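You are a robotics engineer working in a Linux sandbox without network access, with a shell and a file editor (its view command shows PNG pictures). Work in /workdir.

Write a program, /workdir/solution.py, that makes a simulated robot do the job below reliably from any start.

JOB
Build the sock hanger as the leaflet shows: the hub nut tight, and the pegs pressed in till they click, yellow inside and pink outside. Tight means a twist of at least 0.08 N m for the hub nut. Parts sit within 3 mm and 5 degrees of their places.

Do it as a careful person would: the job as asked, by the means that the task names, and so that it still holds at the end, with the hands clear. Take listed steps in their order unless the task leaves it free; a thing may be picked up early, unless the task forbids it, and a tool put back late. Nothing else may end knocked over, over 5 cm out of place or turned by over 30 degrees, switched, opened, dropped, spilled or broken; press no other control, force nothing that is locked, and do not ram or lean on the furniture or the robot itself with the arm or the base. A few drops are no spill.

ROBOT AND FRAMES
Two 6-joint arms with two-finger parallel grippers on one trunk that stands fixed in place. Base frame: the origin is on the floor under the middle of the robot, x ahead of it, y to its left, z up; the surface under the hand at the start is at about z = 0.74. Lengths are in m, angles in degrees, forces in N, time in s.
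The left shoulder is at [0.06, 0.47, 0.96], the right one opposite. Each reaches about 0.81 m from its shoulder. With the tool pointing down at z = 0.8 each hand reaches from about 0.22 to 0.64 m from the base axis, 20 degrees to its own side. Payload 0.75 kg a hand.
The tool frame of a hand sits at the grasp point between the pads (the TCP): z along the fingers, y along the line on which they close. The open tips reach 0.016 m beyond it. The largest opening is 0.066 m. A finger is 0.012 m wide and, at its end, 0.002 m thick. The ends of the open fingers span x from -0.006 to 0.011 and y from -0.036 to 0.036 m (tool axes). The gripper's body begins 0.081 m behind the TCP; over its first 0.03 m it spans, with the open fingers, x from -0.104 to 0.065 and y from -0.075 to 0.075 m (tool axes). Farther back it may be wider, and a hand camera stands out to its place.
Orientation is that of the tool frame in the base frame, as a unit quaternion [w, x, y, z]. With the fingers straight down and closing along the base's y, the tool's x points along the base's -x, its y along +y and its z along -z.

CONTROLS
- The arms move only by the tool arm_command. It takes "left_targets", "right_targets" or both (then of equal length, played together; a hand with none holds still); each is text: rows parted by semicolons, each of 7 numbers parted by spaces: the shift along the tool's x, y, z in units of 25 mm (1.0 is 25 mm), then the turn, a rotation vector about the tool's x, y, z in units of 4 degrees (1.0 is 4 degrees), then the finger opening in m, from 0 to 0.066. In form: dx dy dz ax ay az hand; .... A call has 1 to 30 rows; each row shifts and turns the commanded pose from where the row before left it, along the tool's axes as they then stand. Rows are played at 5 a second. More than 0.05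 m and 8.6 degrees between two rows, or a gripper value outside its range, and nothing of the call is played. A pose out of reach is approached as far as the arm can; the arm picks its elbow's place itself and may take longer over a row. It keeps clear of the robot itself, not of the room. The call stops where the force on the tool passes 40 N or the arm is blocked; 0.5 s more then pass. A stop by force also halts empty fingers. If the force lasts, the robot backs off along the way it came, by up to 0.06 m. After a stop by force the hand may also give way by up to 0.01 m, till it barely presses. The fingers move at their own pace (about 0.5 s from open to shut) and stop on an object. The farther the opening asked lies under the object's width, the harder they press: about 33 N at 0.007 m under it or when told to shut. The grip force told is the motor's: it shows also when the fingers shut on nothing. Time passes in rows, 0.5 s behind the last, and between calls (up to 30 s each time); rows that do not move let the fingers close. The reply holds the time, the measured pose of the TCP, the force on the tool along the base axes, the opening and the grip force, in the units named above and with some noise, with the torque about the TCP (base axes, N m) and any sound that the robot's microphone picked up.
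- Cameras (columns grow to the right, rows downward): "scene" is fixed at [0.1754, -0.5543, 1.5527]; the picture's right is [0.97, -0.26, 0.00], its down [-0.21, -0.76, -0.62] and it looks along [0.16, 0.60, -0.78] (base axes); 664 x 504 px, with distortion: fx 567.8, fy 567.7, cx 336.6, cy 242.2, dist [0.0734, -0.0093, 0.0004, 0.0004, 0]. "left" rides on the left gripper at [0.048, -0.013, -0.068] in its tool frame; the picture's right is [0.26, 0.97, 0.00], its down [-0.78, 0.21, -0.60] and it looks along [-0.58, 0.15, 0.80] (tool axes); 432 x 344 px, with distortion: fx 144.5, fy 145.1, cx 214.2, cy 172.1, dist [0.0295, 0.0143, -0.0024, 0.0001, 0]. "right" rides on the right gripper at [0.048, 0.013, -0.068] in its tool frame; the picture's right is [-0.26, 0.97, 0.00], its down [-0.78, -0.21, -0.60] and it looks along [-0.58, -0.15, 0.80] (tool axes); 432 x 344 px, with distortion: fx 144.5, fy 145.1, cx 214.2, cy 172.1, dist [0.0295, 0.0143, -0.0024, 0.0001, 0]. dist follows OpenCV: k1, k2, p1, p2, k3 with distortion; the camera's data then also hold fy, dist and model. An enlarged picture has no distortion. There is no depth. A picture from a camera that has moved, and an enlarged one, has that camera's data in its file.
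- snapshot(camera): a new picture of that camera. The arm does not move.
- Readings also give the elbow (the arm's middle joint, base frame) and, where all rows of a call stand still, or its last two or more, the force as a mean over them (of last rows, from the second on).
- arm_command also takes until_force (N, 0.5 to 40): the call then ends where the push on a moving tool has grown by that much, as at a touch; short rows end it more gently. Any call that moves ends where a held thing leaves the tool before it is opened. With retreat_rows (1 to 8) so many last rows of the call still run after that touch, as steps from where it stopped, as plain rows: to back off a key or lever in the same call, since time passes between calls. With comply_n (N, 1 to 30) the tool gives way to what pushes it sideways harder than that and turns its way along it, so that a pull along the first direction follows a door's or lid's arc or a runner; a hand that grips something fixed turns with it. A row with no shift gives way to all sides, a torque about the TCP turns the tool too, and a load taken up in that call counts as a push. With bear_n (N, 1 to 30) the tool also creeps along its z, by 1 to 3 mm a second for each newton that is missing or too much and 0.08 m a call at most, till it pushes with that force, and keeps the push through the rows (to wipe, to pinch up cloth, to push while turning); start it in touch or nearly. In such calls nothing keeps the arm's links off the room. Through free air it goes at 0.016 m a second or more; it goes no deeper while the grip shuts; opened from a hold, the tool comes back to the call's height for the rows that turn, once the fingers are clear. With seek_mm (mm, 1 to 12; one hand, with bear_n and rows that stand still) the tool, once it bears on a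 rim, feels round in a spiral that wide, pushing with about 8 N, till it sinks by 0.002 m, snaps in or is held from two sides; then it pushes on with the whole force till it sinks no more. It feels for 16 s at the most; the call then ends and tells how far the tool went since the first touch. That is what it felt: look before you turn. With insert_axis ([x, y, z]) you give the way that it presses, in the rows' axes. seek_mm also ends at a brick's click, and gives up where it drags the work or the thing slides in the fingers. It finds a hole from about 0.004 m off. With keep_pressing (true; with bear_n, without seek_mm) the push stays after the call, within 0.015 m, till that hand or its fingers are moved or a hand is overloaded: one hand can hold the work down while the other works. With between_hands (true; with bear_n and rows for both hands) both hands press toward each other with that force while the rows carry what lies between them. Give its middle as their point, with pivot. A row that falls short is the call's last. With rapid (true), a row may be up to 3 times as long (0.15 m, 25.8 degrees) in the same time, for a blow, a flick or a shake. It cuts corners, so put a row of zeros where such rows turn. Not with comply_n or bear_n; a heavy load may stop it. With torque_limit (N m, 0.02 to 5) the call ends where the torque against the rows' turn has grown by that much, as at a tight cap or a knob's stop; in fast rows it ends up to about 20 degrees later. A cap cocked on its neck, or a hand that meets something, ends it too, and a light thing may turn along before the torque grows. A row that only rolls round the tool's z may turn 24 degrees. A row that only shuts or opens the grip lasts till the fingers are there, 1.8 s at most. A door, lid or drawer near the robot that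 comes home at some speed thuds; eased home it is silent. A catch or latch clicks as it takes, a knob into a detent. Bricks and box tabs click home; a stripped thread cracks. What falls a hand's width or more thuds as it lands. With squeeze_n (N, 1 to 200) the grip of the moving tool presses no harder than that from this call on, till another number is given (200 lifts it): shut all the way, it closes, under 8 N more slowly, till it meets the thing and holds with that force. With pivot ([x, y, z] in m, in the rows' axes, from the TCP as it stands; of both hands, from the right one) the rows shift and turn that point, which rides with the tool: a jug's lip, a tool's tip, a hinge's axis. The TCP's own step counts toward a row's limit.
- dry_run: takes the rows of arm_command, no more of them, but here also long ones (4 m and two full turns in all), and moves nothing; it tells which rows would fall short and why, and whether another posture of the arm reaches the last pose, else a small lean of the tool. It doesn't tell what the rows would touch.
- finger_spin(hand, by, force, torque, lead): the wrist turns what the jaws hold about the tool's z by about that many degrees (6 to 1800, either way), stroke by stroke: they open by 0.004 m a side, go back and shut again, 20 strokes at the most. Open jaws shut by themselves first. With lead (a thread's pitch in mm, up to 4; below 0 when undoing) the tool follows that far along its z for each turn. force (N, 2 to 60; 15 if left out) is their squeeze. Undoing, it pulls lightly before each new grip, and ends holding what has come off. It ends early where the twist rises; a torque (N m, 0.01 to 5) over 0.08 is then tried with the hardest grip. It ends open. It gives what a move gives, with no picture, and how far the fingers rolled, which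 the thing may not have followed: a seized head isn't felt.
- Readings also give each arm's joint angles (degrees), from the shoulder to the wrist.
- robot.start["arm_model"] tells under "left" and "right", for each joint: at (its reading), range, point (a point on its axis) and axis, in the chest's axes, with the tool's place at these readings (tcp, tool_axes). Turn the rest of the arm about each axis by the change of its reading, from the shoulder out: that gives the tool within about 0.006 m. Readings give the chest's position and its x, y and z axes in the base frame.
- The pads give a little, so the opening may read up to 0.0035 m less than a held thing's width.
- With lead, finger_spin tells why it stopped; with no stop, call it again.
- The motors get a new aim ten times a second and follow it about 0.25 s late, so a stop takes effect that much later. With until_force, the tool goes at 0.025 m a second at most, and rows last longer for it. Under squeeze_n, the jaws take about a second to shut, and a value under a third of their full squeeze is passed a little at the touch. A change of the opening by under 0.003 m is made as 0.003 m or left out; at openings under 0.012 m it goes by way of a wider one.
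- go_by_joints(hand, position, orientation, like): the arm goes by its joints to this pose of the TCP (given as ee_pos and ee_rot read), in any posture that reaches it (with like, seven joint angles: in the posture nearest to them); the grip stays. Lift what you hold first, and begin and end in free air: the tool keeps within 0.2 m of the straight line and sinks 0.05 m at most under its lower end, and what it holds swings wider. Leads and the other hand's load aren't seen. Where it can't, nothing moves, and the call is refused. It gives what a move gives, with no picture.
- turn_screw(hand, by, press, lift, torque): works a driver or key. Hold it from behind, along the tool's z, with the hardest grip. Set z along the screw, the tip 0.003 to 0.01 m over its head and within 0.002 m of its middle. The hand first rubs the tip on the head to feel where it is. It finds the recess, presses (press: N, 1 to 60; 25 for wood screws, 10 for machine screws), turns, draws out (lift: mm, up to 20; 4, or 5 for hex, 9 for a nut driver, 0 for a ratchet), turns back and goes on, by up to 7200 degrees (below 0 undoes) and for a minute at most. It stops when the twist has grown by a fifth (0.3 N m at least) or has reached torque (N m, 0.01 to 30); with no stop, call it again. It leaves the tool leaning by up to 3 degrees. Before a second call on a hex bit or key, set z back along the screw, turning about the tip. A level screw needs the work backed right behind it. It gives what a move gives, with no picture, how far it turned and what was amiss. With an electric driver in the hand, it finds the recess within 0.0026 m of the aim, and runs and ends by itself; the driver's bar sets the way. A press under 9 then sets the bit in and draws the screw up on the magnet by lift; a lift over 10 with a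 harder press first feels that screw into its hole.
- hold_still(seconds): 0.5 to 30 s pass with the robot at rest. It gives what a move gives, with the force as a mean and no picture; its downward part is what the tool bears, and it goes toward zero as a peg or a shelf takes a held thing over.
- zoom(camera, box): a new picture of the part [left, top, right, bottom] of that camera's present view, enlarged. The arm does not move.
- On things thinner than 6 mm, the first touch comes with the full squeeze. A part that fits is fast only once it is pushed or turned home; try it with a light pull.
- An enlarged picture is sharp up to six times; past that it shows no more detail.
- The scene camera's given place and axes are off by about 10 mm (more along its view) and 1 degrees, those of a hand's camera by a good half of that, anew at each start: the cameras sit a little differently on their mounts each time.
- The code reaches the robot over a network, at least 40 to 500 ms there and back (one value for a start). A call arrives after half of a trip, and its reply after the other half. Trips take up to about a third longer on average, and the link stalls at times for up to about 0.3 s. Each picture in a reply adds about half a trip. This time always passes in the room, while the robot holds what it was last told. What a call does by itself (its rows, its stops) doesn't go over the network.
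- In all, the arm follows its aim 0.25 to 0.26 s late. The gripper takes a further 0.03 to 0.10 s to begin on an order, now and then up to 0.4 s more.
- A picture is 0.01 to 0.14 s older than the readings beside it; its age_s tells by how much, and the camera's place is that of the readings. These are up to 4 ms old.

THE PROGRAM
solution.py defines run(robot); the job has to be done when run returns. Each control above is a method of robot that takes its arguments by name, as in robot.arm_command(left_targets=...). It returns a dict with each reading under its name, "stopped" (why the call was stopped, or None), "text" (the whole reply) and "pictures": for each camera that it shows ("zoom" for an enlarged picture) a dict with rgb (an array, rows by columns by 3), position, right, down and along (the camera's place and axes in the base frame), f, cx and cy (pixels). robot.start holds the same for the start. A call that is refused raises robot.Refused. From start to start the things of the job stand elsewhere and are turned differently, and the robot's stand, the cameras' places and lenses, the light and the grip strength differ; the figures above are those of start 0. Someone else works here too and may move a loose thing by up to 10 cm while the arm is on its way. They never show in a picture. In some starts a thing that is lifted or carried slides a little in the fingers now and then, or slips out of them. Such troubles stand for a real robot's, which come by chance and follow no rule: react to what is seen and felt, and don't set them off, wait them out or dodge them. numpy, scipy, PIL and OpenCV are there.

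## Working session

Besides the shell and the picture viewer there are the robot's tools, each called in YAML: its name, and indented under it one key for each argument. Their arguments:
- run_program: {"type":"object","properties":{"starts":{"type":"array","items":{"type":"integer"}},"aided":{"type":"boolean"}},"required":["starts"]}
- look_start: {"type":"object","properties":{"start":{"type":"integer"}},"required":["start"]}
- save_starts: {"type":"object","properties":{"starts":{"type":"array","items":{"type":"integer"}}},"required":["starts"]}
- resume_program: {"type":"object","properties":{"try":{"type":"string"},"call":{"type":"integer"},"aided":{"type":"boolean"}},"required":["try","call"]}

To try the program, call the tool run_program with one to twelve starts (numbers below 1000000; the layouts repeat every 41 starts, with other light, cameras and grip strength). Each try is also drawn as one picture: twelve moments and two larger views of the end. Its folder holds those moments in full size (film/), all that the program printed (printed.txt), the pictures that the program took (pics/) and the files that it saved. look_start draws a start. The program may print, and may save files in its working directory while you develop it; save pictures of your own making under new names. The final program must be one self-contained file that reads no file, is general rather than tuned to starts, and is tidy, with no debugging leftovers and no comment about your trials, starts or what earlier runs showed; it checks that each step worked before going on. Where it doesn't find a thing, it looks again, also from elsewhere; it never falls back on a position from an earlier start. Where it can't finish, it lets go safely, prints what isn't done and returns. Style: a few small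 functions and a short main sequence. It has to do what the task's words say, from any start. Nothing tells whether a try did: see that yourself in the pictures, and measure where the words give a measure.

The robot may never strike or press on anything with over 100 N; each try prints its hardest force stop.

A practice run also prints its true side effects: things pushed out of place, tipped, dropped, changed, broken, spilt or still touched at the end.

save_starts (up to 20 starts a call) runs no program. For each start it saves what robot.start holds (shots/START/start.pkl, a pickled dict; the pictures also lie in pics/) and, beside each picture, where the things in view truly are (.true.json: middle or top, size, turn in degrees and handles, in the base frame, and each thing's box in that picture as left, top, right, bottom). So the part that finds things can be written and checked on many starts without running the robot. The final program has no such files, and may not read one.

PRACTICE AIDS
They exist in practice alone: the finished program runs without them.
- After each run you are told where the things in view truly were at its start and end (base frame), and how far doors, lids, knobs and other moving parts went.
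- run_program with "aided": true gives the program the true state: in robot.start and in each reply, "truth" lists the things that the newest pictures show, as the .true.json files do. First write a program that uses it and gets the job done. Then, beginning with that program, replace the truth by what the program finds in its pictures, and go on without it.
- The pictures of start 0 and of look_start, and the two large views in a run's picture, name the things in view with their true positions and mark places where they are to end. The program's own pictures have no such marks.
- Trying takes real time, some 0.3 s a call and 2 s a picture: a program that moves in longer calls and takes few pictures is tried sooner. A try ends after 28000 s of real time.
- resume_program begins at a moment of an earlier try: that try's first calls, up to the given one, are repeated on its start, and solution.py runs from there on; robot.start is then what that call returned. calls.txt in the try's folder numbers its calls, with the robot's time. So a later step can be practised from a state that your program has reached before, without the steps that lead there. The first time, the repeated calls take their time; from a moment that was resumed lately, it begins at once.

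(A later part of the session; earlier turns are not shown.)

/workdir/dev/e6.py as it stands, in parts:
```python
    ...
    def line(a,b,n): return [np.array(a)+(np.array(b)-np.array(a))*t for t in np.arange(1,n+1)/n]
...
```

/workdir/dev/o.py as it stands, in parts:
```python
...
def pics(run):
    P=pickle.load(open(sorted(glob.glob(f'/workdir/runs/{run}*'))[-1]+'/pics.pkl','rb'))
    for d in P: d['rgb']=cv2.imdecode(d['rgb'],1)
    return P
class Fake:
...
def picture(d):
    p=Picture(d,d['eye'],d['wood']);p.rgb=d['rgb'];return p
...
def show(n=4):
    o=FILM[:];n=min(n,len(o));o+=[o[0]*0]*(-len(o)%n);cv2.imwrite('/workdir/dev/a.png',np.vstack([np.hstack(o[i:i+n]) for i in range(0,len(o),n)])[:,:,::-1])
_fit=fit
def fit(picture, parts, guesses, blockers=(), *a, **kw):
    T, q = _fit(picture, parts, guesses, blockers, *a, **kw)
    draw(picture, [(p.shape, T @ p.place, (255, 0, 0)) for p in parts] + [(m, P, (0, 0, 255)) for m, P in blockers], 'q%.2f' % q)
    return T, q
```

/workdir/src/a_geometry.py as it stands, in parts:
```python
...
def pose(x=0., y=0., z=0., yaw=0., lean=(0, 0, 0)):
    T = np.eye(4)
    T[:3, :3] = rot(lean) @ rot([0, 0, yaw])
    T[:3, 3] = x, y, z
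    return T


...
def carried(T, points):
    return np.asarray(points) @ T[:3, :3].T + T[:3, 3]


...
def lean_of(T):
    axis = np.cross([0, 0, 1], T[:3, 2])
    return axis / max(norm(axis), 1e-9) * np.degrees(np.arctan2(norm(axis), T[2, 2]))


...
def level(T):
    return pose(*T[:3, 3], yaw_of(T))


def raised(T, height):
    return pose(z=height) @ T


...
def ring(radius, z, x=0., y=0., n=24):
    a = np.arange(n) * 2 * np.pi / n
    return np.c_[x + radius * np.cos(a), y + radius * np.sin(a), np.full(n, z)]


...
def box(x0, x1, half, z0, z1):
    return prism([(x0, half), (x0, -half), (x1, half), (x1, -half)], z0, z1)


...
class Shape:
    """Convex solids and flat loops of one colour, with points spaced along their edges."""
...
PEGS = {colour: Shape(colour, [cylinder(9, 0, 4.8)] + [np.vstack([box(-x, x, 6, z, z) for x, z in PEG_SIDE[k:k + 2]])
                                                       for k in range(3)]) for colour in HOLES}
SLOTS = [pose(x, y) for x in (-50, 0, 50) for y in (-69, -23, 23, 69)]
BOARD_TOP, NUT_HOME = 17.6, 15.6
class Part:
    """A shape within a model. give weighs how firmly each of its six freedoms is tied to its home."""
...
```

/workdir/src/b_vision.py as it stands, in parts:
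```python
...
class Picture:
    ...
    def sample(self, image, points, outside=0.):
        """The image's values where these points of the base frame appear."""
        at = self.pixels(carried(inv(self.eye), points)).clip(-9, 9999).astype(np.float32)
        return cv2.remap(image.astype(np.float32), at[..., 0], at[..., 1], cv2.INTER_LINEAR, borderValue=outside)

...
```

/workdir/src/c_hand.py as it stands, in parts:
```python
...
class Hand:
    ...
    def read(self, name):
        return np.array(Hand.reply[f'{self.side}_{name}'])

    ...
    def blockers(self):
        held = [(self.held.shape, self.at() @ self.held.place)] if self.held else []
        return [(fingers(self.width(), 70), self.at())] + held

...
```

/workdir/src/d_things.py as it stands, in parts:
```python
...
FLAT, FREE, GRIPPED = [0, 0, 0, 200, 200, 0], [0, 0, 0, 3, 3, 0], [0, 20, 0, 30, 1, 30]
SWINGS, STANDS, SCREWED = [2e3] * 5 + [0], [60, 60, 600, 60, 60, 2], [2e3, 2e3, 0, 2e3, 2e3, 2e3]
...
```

View /workdir/dev/a.png

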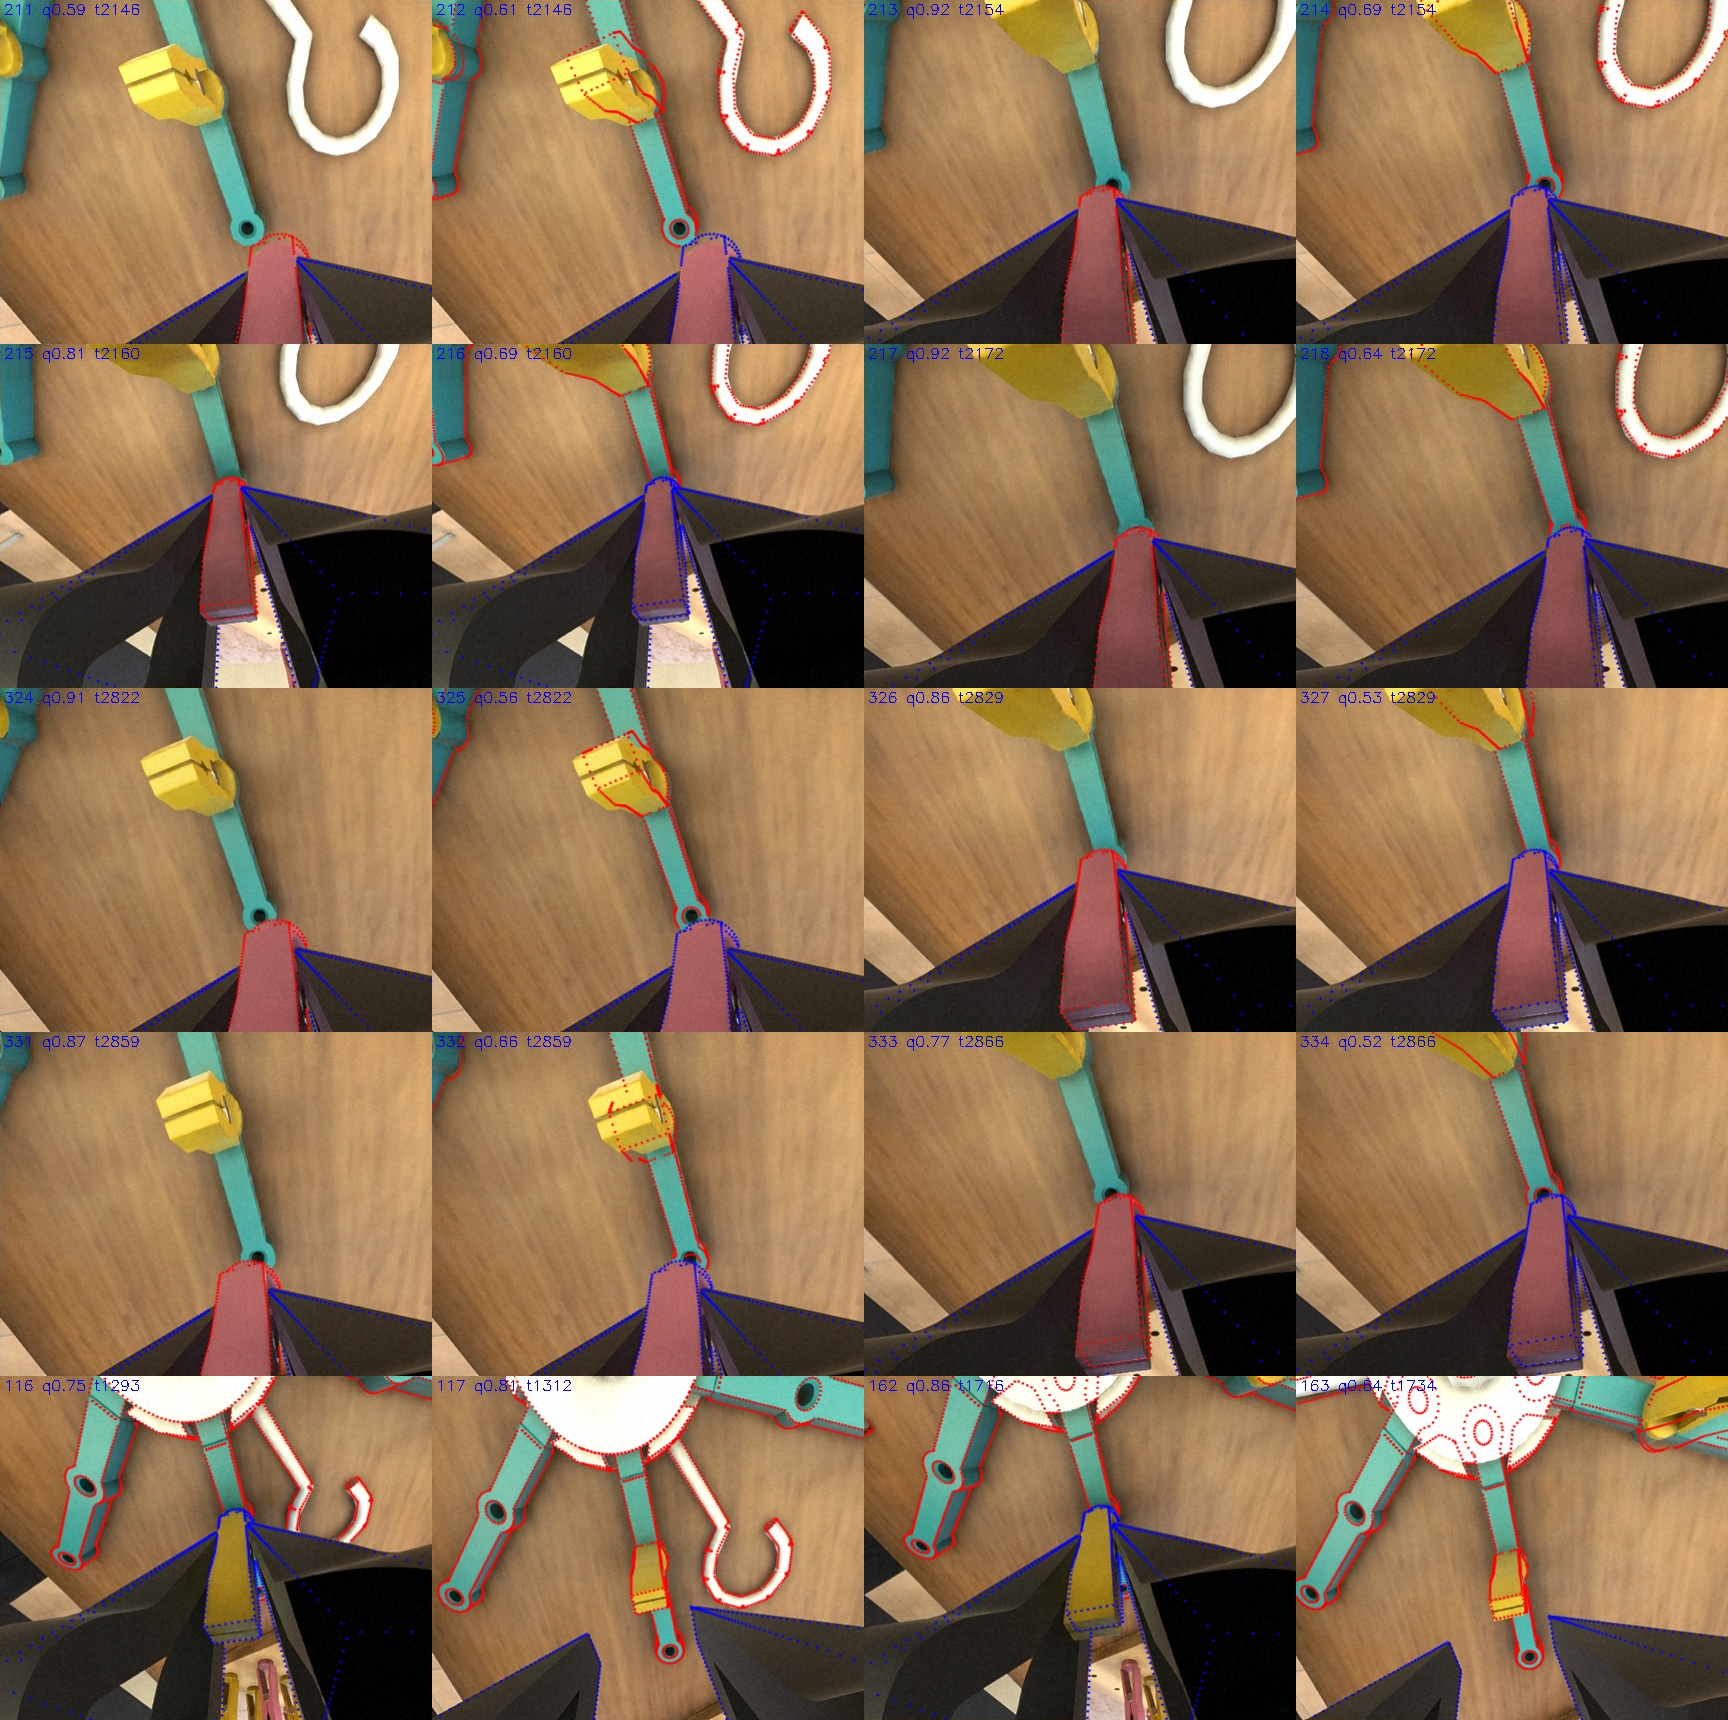

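```bash
cd /workdir; cat > dev/pl.py <<'EOF'
exec(open('dev/o.py').read())
P=pics('033'); byf={}
for d in P: byf[d['frame']]=d
def plate(hx,hy,r,top=BOARD_TOP):
    return Shape('wood',[box(-hx,hx,hy,0,top)],[ring(r,top,*s[:2,3]) for s in SLOTS])
# slots: true centre is one column further
base={100:pose(357.6,-179.8,739.1,32),181:pose(361.5,-185.4,736.5,34),237:pose(367.5,-186.6,738.9,33)}
for f,T in base.items():
    d=byf[f];p=picture(d);h=Fake(d)
    T=T@pose(0,-46)
    # back-project the plate's corners by hand-fitting: free fit of holes + pegs only
    pegs=[Part(PEGS['pink'],raised(s,BOARD_TOP),STANDS) for s in SLOTS]
    keep=[k for k in range(12)] if f==100 else ([0,4,7,8,9,10,11] if f==181 else [0,4,8,9,11])
    parts=[pegs[k] for k in keep]+[Part(plate(78,96,4.5))]
    T,q=fit(p,parts,[T],h.blockers(),0,FREE); print(f,q,T[:3,3],lean_of(T),[round(x.match,2) for x in parts])
    # rectified picture
    g=np.stack(np.meshgrid(np.arange(-110,110,.4),np.arange(-120,120,.4),[BOARD_TOP],indexing='ij'),-1)[:,:,0]
    im=p.sample(p.rgb,carried(T,g)).astype(np.uint8)
    for v in range(-100,101,10):
        cv2.line(im,(int((v+120)/.4),0),(int((v+120)/.4),8 if v%50 else 16),(255,0,0));cv2.line(im,(0,int((v+110)/.4)),(8 if v%50 else 16,int((v+110)/.4)),(255,0,0))
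    cv2.imwrite(f'dev/r{f}.png',im[:,:,::-1])
cv2.imwrite('dev/b.png',np.hstack([cv2.imread(f'dev/r{f}.png') for f in base]))
show()
EOF
python dev/pl.py
```

```text
100 0.7900596421471173 [ 386.2 -217.3  740.5] [ 0.3 -1.2  0. ] [np.float64(0.95), np.float64(0.88), np.float64(0.88), np.float64(0.9), np.float64(0.81), np.float64(0.83), np.float64(0.88), np.float64(0.93), np.float64(0.86), np.float64(0.89), np.float64(0.87), np.float64(0.96), np.float64(0.4)]
181 0.49966239027683995 [ 394.6 -221.2  728.5] [ 0.8 -2.6  0. ] [np.float64(0.47), np.float64(0.38), np.float64(0.38), nan, np.float64(0.31), np.float64(0.69), np.float64(0.41), np.float64(0.62)]
237 0.5359576078728236 [ 399.6 -220.8  730.1] [ 0.7 -1.4  0. ] [np.float64(0.51), np.float64(0.73), np.float64(0.85), np.float64(0.61), np.float64(0.39), np.float64(0.52)]
```

View /workdir/dev/b.png

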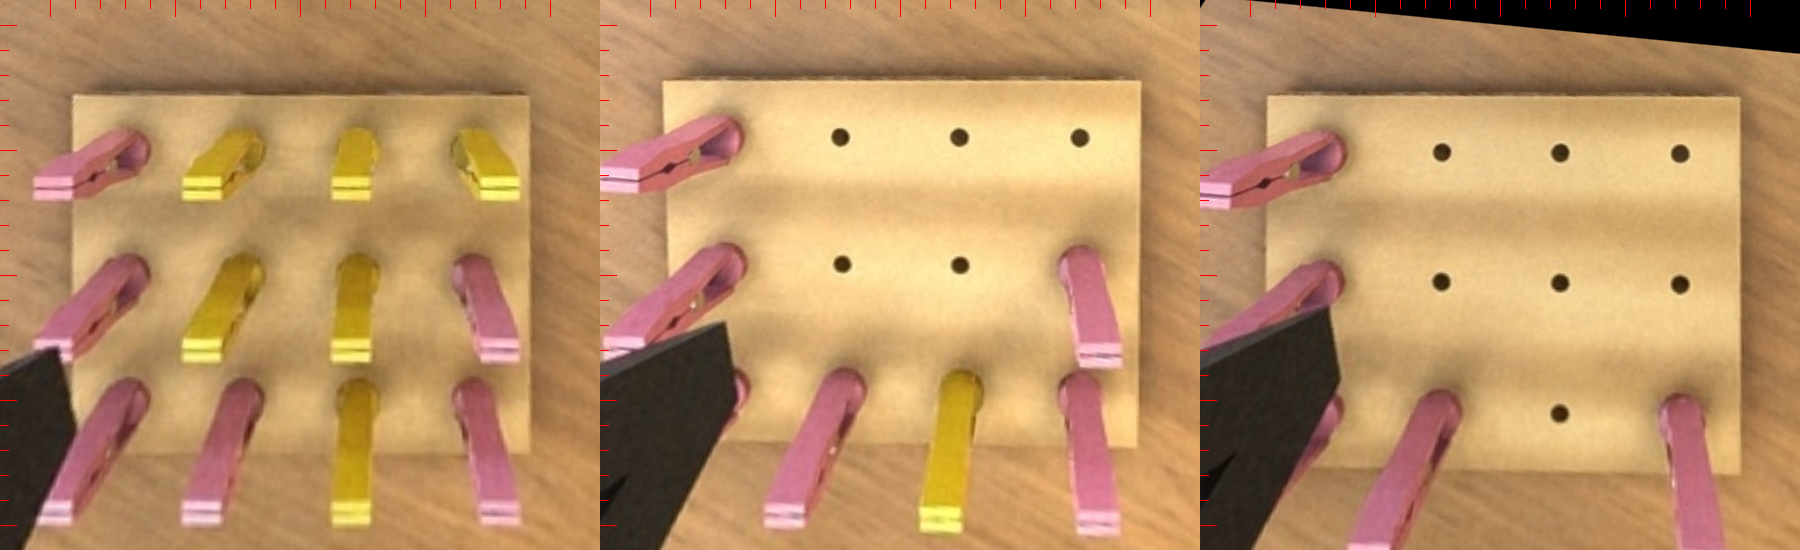

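```bash
cd /workdir; cat > dev/pl.py <<'EOF'
exec(open('dev/o.py').read())
P=pics('033'); byf={}
for d in P: byf[d['frame']]=d
PL=Shape('wood',[box(-72,72,91,0,17.6)],[ring(3.5,17.6,*s[:2,3]) for s in SLOTS])
A=list(range(12));B=[0,4,7,8,9,10,11];C=[0,4,7,8,9,11];D=[0,4,8,9,11]
cases=[(100,A,(386.2,-217.3,740.5,32)),(101,A,None),(107,A,None),(108,A,None),(181,B,(388,-223,739,34)),(182,B,None),(188,B,None),(189,B,None),(207,C,(391,-224,739,34)),(208,C,None),(209,C,None),(210,C,None)]
import sys
for f,keep,g in cases:
    d=byf[f];p=picture(d);h=Fake(d)
    if g: T=pose(*g); parts=[Part(PEGS['pink'],raised(SLOTS[k],BOARD_TOP),STANDS) for k in keep]+[Part(PL)]
    best=None
    for dx in ([(0,0,0)] if f in(100,101) else [(x,y,0) for x in (-8,-4,0,4,8) for y in (-8,-4,0,4,8)]):
        pl=[x.place for x in parts]
        U,q=_fit(p,parts,[pose(*dx)@level(T)],h.blockers(),0,FREE)
        if best is None or q>best[1]: best=U,q,[x.place for x in parts]
        for x,a in zip(parts,pl): x.place=a
    for x,a in zip(parts,best[2]): x.place=a
    T,q=fit(p,parts,[best[0]],h.blockers(),0,FREE); print(f,'%.2f'%q,T[:3,3],lean_of(T),np.array([x.match for x in parts])*10)
show()
EOF
python dev/pl.py
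```

```text
100 0.86 [ 386.1 -217.2  740.9] [ 0.4 -1.1  0. ] [9.4 9.  8.5 9.  8.1 8.3 8.8 9.2 8.5 8.9 8.6 9.6 7.4]
101 0.87 [ 382.2 -217.8  739.8] [ 0.4 -0.1  0. ] [9.7 9.3 8.8 9.2 9.8 9.5 8.3 9.  9.5 8.3 8.9 8.6 6.2]
107 0.95 [ 372.7 -217.1  739.4] [ 0.8 -0.   0. ] [ 9.8  9.3  8.8  nan  9.5  9.2  9.2  nan  nan  9.7  nan  nan 10. ]
108 0.91 [ 370.8 -214.   739.5] [ 1.2  0.5 -0. ] [9.9 8.3 8.6 nan nan 8.8 nan nan nan nan nan nan 9.6]
181 0.88 [ 386.4 -223.9  736.9] [ 0.3  1.3 -0. ] [9.6 9.4 9.3 nan 8.  8.4 9.  8.7]
182 0.85 [ 385.7 -224.2  737.8] [ 0.2  1.7 -0. ] [ nan  nan  7.7  nan  9.   8.3  7.5 10. ]
188 0.87 [ 389.6 -229.7  737.9] [ 0.4  0.3 -0. ] [ nan  nan  nan 10.   9.9  8.7  7.5  8.3]
189 0.85 [ 389.  -229.6  737.6] [ 0.6  0.5 -0. ] [nan nan nan nan 9.9 8.  6.6 9.1]
207 0.84 [ 389.2 -224.6  737.8] [ 0.4  1.3 -0. ] [9.5 8.2 9.  3.6 6.8 9.2 9.1]
208 0.84 [ 388.4 -225.1  739.4] [ 0.5  1.4 -0. ] [nan nan 7.5 nan 8.6 8.  9.5]
209 0.81 [ 392.5 -224.3  735.5] [ 0.5  1.3 -0. ] [nan nan 8.7 nan nan 8.6 7.5]
210 0.79 [ 392.4 -222.4  735.5] [ 1.1  1.9 -0. ] [nan nan 8.7 nan nan 5.5 9. ]
```

View /workdir/dev/a.png

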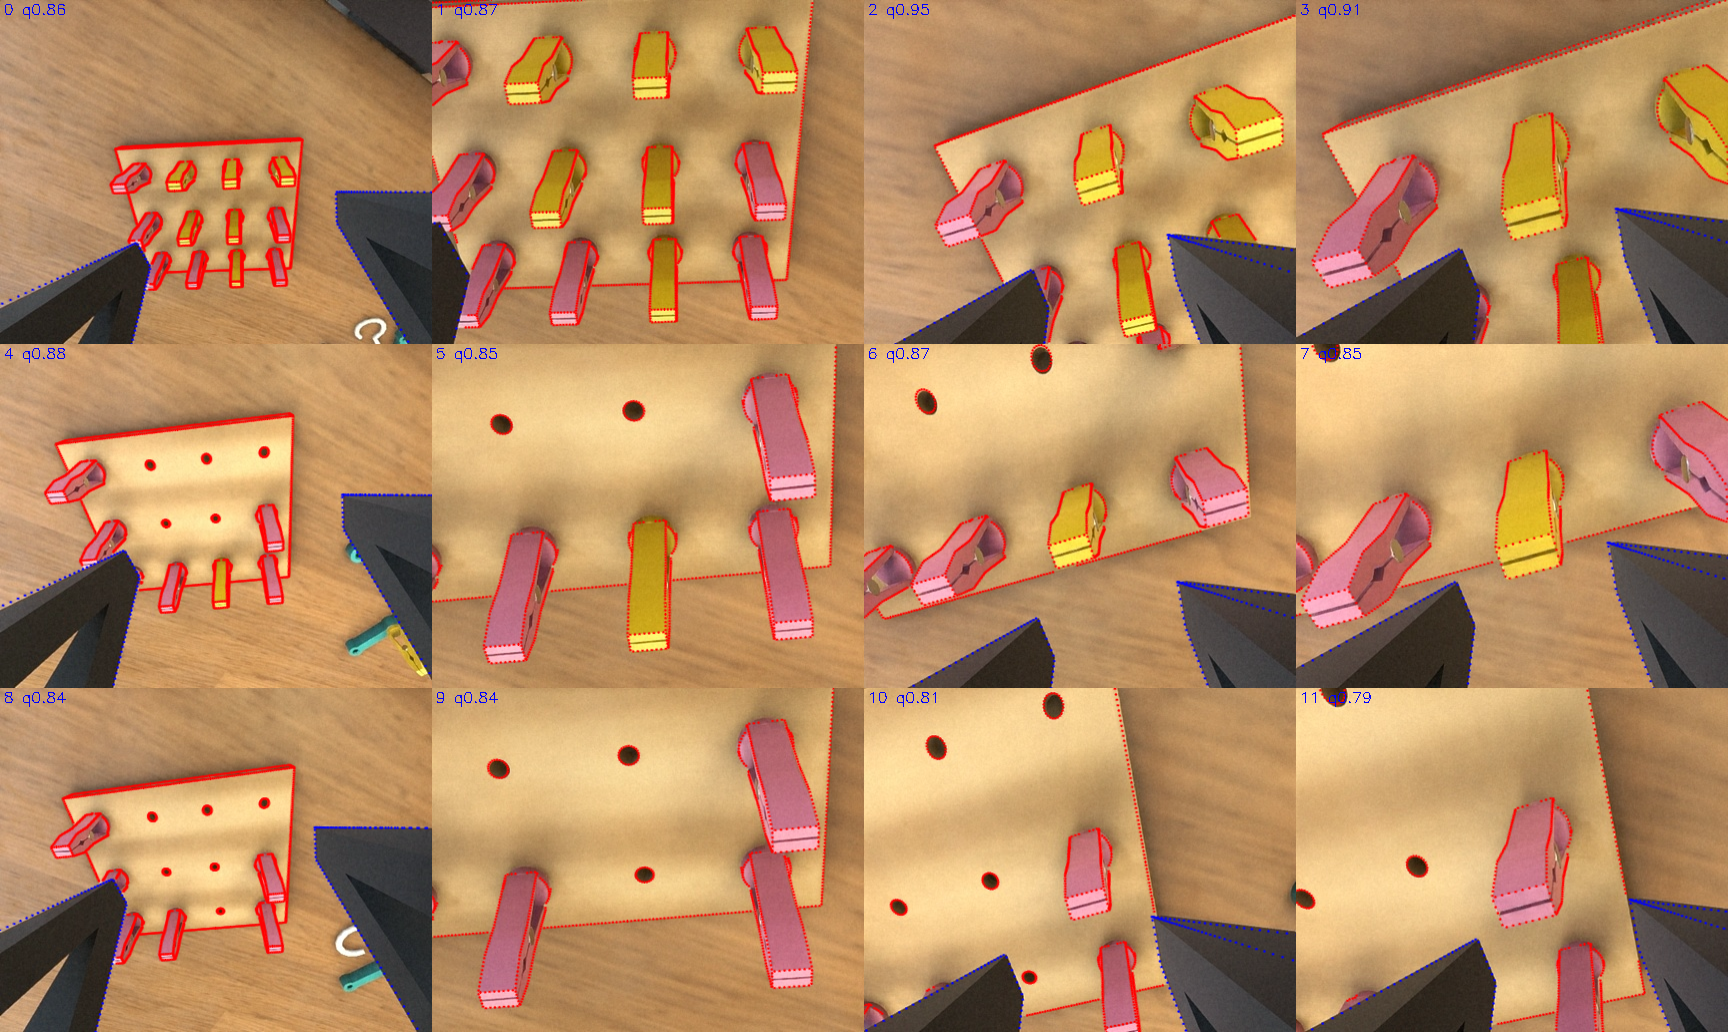

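```bash
cd /workdir && ls src dev && wc -l src/* && cat src/a_geometry.py src/b_vision.py
```

```text
dev:
Varm.pkl
Vhub.pkl
Vpeg.pkl
a.png
arm1.pkl
arm2.pkl
arm3.pkl
b.png
c1.py
col.py
e1.py
e10.py
e11.py
e12.py
e2.py
e3.py
e4.py
e5.py
e6.py
e7.py
e8.py
e9.py
ed.py
fd.py
hub1.pkl
hub2.pkl
hub3.pkl
j1.py
k1.py
k2.py
k20.pkl
k20.png
k21.pkl
k21.png
k3.py
k4.pkl
k4.png
k4.py
lay.py
lay2.py
lib0.py
log.py
m0.png
m1.png
m12.png
m18.png
m6.png
maps.py
mont.py
n1.py
n2.py
o.py
pl.py
r100.png
r181.png
r237.png
res.py
rob.py
sk.py
t.py
tmp.py
trk.py
v.py
view.py
vis.py
x1.py
x2.py
x3.py

src:
a_geometry.py
b_vision.py
c_hand.py
d_things.py
e_table.py
f_handling.py
g_job.py
z_debug.py
  188 src/a_geometry.py
  135 src/b_vision.py
  211 src/c_hand.py
  150 src/d_things.py
  126 src/e_table.py
  156 src/f_handling.py
  259 src/g_job.py
   65 src/z_debug.py
 1290 total
"""Builds the sock hanger: arms on the hub's pins, the nut on top, then the yellow and the pink pegs.

Lengths are in mm and angles in degrees; a pose is a 4x4 matrix. Parts are found by fitting their
edges in the hand cameras' pictures, and a held part is steered by what one picture shows of it
and of its seat.
"""
import itertools

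import cv2
import numpy as np
from numpy.linalg import inv, norm
from scipy.ndimage import gaussian_filter1d
from scipy.spatial import ConvexHull, cKDTree
from scipy.spatial.transform import Rotation


class Trouble(Exception):
    """A step did not work out."""


# ---------------------------------------------------------------- poses

def rot(vector):
    return cv2.Rodrigues(np.radians(np.array(vector, float)))[0]


def pose(x=0., y=0., z=0., yaw=0., lean=(0, 0, 0)):
    T = np.eye(4)
    T[:3, :3] = rot(lean) @ rot([0, 0, yaw])
    T[:3, 3] = x, y, z
    return T


def frame(R, position):
    T = pose(*position)
    T[:3, :3] = Rotation.from_matrix(R).as_matrix()
    return T


def carried(T, points):
    return np.asarray(points) @ T[:3, :3].T + T[:3, 3]


def six(T):
    """Shift and rotation vector of a pose."""
    return np.r_[T[:3, 3], np.degrees(Rotation.from_matrix(T[:3, :3]).as_rotvec())]


def wrap(angle, span=360):
    return (angle + span / 2) % span - span / 2


def heading(v):
    return np.degrees(np.arctan2(v[1], v[0]))


def lean_of(T):
    axis = np.cross([0, 0, 1], T[:3, 2])
    return axis / max(norm(axis), 1e-9) * np.degrees(np.arctan2(norm(axis), T[2, 2]))


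def yaw_of(T):
    return heading(rot(-lean_of(T)) @ T[:3, 0])


def level(T):
    return pose(*T[:3, 3], yaw_of(T))


def raised(T, height):
    return pose(z=height) @ T


def gap_to(points, others):
    """The distance on the table from each point to the nearest of the others."""
    return cKDTree(np.vstack([others, [9e3] * 3])[:, :2]).query(points[..., :2])[0]


# ---------------------------------------------------------------- shapes

def ring(radius, z, x=0., y=0., n=24):
    a = np.arange(n) * 2 * np.pi / n
    return np.c_[x + radius * np.cos(a), y + radius * np.sin(a), np.full(n, z)]


def cylinder(radius, z0, z1, x=0., n=24):
    return np.vstack([ring(radius, z0, x, n=n), ring(radius, z1, x, n=n)])


def prism(corners, z0, z1):
    return np.array([(x, y, z) for x, y in corners for z in (z0, z1)], float)


def box(x0, x1, half, z0, z1):
    return prism([(x0, half), (x0, -half), (x1, half), (x1, -half)], z0, z1)


def rod(a, b, radius, z):
    section = ring(radius, 0, n=12)[:, [2, 0, 1]] @ rot([0, 0, heading(np.subtract(b, a))]).T
    return np.vstack([section + (*a, z), section + (*b, z)])


class Shape:
    """Convex solids and flat loops of one colour, with points spaced along their edges."""

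    def __init__(self, colour, solids, loops=()):
        self.colour, self.solids = colour, [np.array(s, float) for s in solids]
        self.corners = np.vstack(self.solids)
        self.middle = (self.corners.min(0) + self.corners.max(0)) / 2
        self.radius = norm(self.corners - self.middle, axis=1).max()
        self.planes, lines, up = [], [], np.array([0, 0, 1.])
        for k, solid in enumerate(self.solids):
            hull = ConvexHull(solid)
            self.planes.append(np.unique(hull.equations.round(5), axis=0))
            for i, (corners, neighbours) in enumerate(zip(hull.simplices, hull.neighbors)):
                for j, other in enumerate(neighbours):
                    n1, n2 = hull.equations[i, :3], hull.equations[other, :3]
                    if other > i and n1 @ n2 < .9999:
                        lines.append((*solid[np.delete(corners, j)], n1, n2, k))
        lines += [(a, b, up, up, -1) for loop in loops for a, b in zip(loop, np.roll(loop, 1, 0))]
        rows = []
        for a, b, n1, n2, k in lines:
            n = max(1, round(norm(b - a) / 1.5))
            rows += [[*(a + t * (b - a)), *(b - a) / norm(b - a), *n1, *n2, k] for t in (np.arange(n) + .5) / n]
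        rows = np.array(rows)
        for k, planes in enumerate(self.planes):
            inside = (rows[:, :3] @ planes[:, :3].T + planes[:, 3]).max(1) < .05
            rows = rows[~inside | (rows[:, 12] == k) | (rows[:, 12] < 0)]
        self.points, self.tangents, self.n1, self.n2 = np.split(rows[:, :12], 4, 1)
        self.crease = ((self.n1 * self.n2).sum(1) < .8) | (rows[:, 12] < 0)

    def hides(self, points, eye, margin):
        rays, hidden = eye - points, np.zeros(len(points), bool)
        near = norm(np.cross(rays, self.middle - points), axis=1) < (self.radius + 1) * norm(rays, axis=1)
        for planes in self.planes if near.any() else ():
            rate = rays[near] @ planes[:, :3].T
            t = (margin - points[near] @ planes[:, :3].T - planes[:, 3]) / np.where(abs(rate) < 1e-9, 1e-9, rate)
            hidden[near] |= np.where(rate < 0, t, 0).max(1).clip(0) < np.where(rate >= 0, t, 1).min(1).clip(None, 1)
        return hidden

    def visible(self, T, others):
        """The edge points that a camera sees; all poses are in the camera's frame."""
        eye = inv(T)[:3, 3]
        front1, front2 = (((eye - self.points) * n).sum(1) > 0 for n in (self.n1, self.n2))
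        seen = np.flatnonzero((self.crease & (front1 | front2)) | (front1 != front2))
        seen = seen[~self.hides(self.points[seen], eye, -.15)]
        for shape, place in others:
            seen = seen[~shape.hides(carried(inv(place) @ T, self.points[seen]), inv(place)[:3, 3], .7)]
        return seen


def fingers(gap, length):
    """Both fingers in the hand frame: origin between the tips, z toward the wrist, x toward the camera."""
    return Shape('dark', [[(x, side * (gap / 2 + y), z) for z in (.01, length) for x, y in (
        (5.1 + .275 * z, .128 * z), (5.1 + .192 * z, .433 * z), (-5.1 - .345 * z, .09 * z), (-5.1 - .345 * z, .433 * z))]
        for side in (1, -1)])


WEDGE = prism([(42.85, 0), (40.35, 12.65), (31.2, 3.25), (31.2, -3.25), (40.35, -12.65)], 3, 15.6)
HOOK = [(43, 0), (87, 0)] + [carried(pose(112, 0, 0, a), [22, 0, 0])[:2] for a in range(-150, 130, 38)]
SEATS = [pose(yaw=30 + 60 * k) @ pose(28) for k in range(6)]
HUB = Shape('white', [cylinder(43, 0, 3, n=48), cylinder(7.9, 3, 15.8), cylinder(5.9, 15.8, 29.3)]
            + [rod(a, b, 3.3, 3) for a, b in zip(HOOK, HOOK[1:])]
            + [carried(pose(yaw=60 * k), WEDGE) for k in range(6)]
            + [carried(seat, cylinder(3.5, 3, 13.9)) for seat in SEATS])
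HOLES = {'yellow': pose(55, 0, 15.5), 'pink': pose(110, 0, 15.5)}
ARM = Shape('teal', [cylinder(8.4, 3.7, 15.5), cylinder(8.7, 0, 15.5, 55), cylinder(8.7, 0, 15.5, 110),
                     box(0, 19.5, 5.85, 3.7, 15.5), box(18.5, 110, 5.85, 0, 15.5)],
            [ring(3.8, 15.5), ring(4.7, 15.5, 55), ring(4.7, 15.5, 110), prism([(19, -5), (19, 5)], 15.5, 15.5)[::2]])
NUT = Shape('white', [cylinder(37.6, 1.4, 4, n=48)], [ring(6.15, 19), ring(14.4, 19)])
PEG_SIDE = [(8.9, 4.8), (6.1, 32.5), (6.5, 48.5), (3.5, 62.4)]
PEGS = {colour: Shape(colour, [cylinder(9, 0, 4.8)] + [np.vstack([box(-x, x, 6, z, z) for x, z in PEG_SIDE[k:k + 2]])
                                                       for k in range(3)]) for colour in HOLES}
SLOTS = [pose(x, y) for x in (-50, 0, 50) for y in (-69, -23, 23, 69)]
BOARD_TOP, NUT_HOME = 17.6, 15.6


class Part:
    """A shape within a model. give weighs how firmly each of its six freedoms is tied to its home."""

    def __init__(self, shape, home=np.eye(4), give=None, parent=None):
        self.shape, self.home, self.give, self.parent = shape, home, give, parent
        self.place, self.match = self.rest(), 0.

    def rest(self):
        return self.parent.place @ self.home if self.parent else self.home


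# ---------------------------------------------------------------- pictures

class Picture:
    """A picture without distortion, with its colours sorted against that of the wooden table."""

    def __init__(self, data, eye, wood):
        self.eye, self.f, self.centre = eye, data['f'], np.array([data['cx'], data['cy']])
        self.image = cv2.GaussianBlur(data['rgb'].astype(np.float32), (0, 0), .7)
        self.size = np.array(self.image.shape[1::-1])
        log = np.log(cv2.GaussianBlur(self.image, (0, 0), .8) + 8)
        a, b, bright = log[..., 1] - log[..., 0], log[..., 2] - log[..., 1], self.image.max(2)
        if wood is None:
            brown = (a > -.55) & (a < -.17) & (b > -.55) & (b < -.17) & (bright > 70)
            wood = (np.median(a[brown]), np.median(b[brown])) if brown.mean() > .02 else (-.3, -.36)
        self.wood, a, b = wood, a - wood[0], b - wood[1]
        teal = a > .47
        dark = (bright < 100) & ~teal & (a + b > .2) & (a > .05)
        pink, yellow = (b - a > .3) & (a < .08), (b < -.25) & ~teal
        self.masks = dict(teal=teal, dark=dark, white=(a + b > .3) & (a > .12) & ~teal & ~dark,
                          pink=pink, yellow=yellow, peg=pink | yellow)

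    def pixels(self, points):
        return self.centre + self.f * points[..., :2] / np.maximum(points[..., 2:], 1)

    def sample(self, image, points, outside=0.):
        """The image's values where these points of the base frame appear."""
        at = self.pixels(carried(inv(self.eye), points)).clip(-9, 9999).astype(np.float32)
        return cv2.remap(image.astype(np.float32), at[..., 0], at[..., 1], cv2.INTER_LINEAR, borderValue=outside)

    def outline(self, placed, shrink=1):
        out = np.zeros(self.size[::-1] // shrink, np.uint8)
        for shape, T in placed:
            for solid in shape.solids:
                corners = ((self.pixels(carried(T, solid)) + .5) / shrink - .5).clip(-2000, 2000)
                cv2.fillConvexPoly(out, cv2.convexHull((corners * 8).astype(np.int32)), 1, shift=3)
        return out

    def edges(self, points, tangents, reach):
        """For each model point: its normal in the picture, the nearest edge along that, and the edge's weight."""
        at = self.pixels(points)
        along = self.pixels(points + .1 * tangents) - at
        along /= norm(along, axis=1)[:, None] + 1e-12
        normal = np.c_[-along[:, 1], along[:, 0]]
        steps, profile = np.arange(-reach - 2, reach + 2.1, .5), 0
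        for side in (-1, 0, 1):
            grid = ((at + side * along)[:, None] + steps[:, None] * normal[:, None]).astype(np.float32)
            profile += cv2.remap(self.image, grid[..., 0], grid[..., 1], cv2.INTER_LINEAR,
                                 borderMode=cv2.BORDER_REPLICATE) / 3
        slope, steps = norm(profile[:, 2:] - profile[:, :-2], axis=2), steps[2:-2]
        before, peak, after = slope[:, :-2], slope[:, 1:-1], slope[:, 2:]
        score = ((peak > before) & (peak >= after) & (peak > 4)) * np.sqrt(peak.clip(0, 60)) * np.exp(-.75 * (steps / reach) ** 2)
        best = np.arange(len(at)), score.argmax(1)
        before, peak, after, found = before[best], peak[best], after[best], score[best] > 0
        offset = steps[best[1]] + .25 * (before - after) / np.minimum(before - 2 * peak + after, -1e-6)
        return normal, (at * normal).sum(1) + np.where(found, offset, 0), found * peak.clip(0, 30) / 30

    def shows(self, points):
        at = self.pixels(points)
        return (at > 2).all(1) & (at < self.size - 3).all(1) & (points[:, 2] > 10)


def search(picture, parts, guesses, reach, blockers, shrink=3):
    """Slides the model's outline over the patches of its colours. Returns the poses, the best first."""
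    colours = {'peg' if part.shape.colour in PEGS else part.shape.colour for part in parts}
    field = np.any([picture.masks[colour] for colour in colours], 0) * 2. - 1
    if 'dark' not in colours:
        field[picture.masks['dark'] | (picture.outline(blockers) > 0)] = 0
    w, h = picture.size // shrink
    field = cv2.resize(field[:h * shrink, :w * shrink].astype(np.float32), (int(w), int(h)), interpolation=cv2.INTER_AREA)
    centre, found = np.mean([carried(part.place, part.shape.middle) for part in parts], 0), []
    for T in guesses:
        T, scale = T.copy(), picture.f / max(carried(T, centre)[2], 20) / shrink
        for span in (int(reach * scale) + 1, max(2, int(reach * scale / 3))):
            body = picture.outline([(part.shape, T @ part.place) for part in parts], shrink).astype(np.float32)
            template = body - 2 * cv2.GaussianBlur(body, (0, 0), 3 * scale) * (1 - body)
            _, score, _, (u, v) = cv2.minMaxLoc(cv2.matchTemplate(np.pad(field, span), template, cv2.TM_CCORR))
            middle = carried(T, centre)
            ray = middle / middle[2] + np.array([u - span, v - span, 0]) * shrink / picture.f
            T[:3, 3] += ray * (middle @ T[:3, 2]) / (ray @ T[:3, 2]) - middle
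        found.append((score / (norm(template) + 1), T))
    return [T for _, T in sorted(found, key=lambda entry: -entry[0])]


def track(picture, parts, T, blockers, give, rest, enough):
    """Fits the model's edges to the picture's. Returns its pose, the share of edges that match, and the parts' places."""
    places, matches = [part.place for part in parts], [0.] * len(parts)
    ties = np.concatenate([np.zeros(6) + give] + [part.give or [1e6] * 6 for part in parts])
    for turn, reach in enumerate((14, 10, 8, 6, 5, 3, 2, 2)):
        placed = [(part.shape, T @ place) for part, place in zip(parts, places)]
        if turn in (0, 2, 5):
            seen = [shape.visible(P, placed[:k] + placed[k + 1:] + blockers) for k, (shape, P) in enumerate(placed)]
        seen = [i[picture.shows(carried(P, shape.points[i]))] for i, (shape, P) in zip(seen, placed)]
        owner = np.repeat(np.arange(len(parts)), [len(i) for i in seen])
        if len(owner) < 20:
            return T, 0., places, matches
        own = [part.shape.points[i] for part, i in zip(parts, seen)]
        normal, target, strength = picture.edges(
            np.vstack([carried(P, points) for (_, P), points in zip(placed, own)]),
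            np.vstack([shape.tangents[i] @ P[:3, :3].T for (shape, P), i in zip(placed, seen)]), reach)
        for step in range(4):
            model = np.vstack([carried(place, points) for place, points in zip(places, own)])
            X = carried(T, model)
            error = target - (picture.pixels(X) * normal).sum(1)
            weight = strength / (1 + (4 * error / reach) ** 2) ** (2 if step else 1)
            pull = picture.f / X[:, 2:] * np.c_[normal, -(normal * X[:, :2]).sum(1) / X[:, 2]] @ T[:3, :3]
            J = np.zeros((len(X), len(ties)))
            J[:, :6] = np.c_[pull, np.radians(np.cross(model, pull))]
            strain = [six(inv(T) @ rest)] + [np.zeros(6)] * len(parts)
            for k, part in enumerate(parts):
                if part.give:
                    local = pull[owner == k] @ places[k][:3, :3]
                    J[owner == k, 6 * k + 6:6 * k + 12] = np.c_[local, np.radians(np.cross(own[k], local))]
                    strain[k + 1] = six(inv(places[k]) @ part.rest())
            damping = np.tile([1, 1, 1, .3, .3, .3], len(parts) + 1) * reach / 2
            change = np.linalg.solve(J.T @ (J * weight[:, None]) + np.diag(ties + damping),
                                     J.T @ (weight * error) + ties * np.concatenate(strain))
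            T, *places = [P @ pose(*d[:3], lean=d[3:]) for P, d in zip([T] + places, change.reshape(-1, 6))]
    good = (abs(error) < 1) & (strength > 0)
    return T, good.sum() / max(enough, len(good)), places, [good[owner == k].mean() if len(i) > 30 else np.nan for k, i in enumerate(seen)]


def fit(picture, parts, guesses, blockers=(), reach=0, give=0, rest=None, enough=0):
    """The model's pose in the base frame and how well it matches; loose parts get their new places."""
    view = inv(picture.eye)
    blockers, starts = [(shape, view @ T) for shape, T in blockers], [view @ T for T in guesses]
    if reach:
        scaled = [frame(T[:3, :3], T[:3, 3] * scale) for T in starts for scale in (.92, 1, 1.08)]
        starts = search(picture, parts, scaled, reach, blockers)[:3 if len(guesses) == 1 else 5]
    fits = [track(picture, parts, T, blockers, give, T if rest is None else view @ rest, enough) for T in starts]
    T, match, places, matches = max(fits, key=lambda result: result[1])
    for part, place, part.match in zip(parts, places, matches):
        part.place = place
    return picture.eye @ T, match
```

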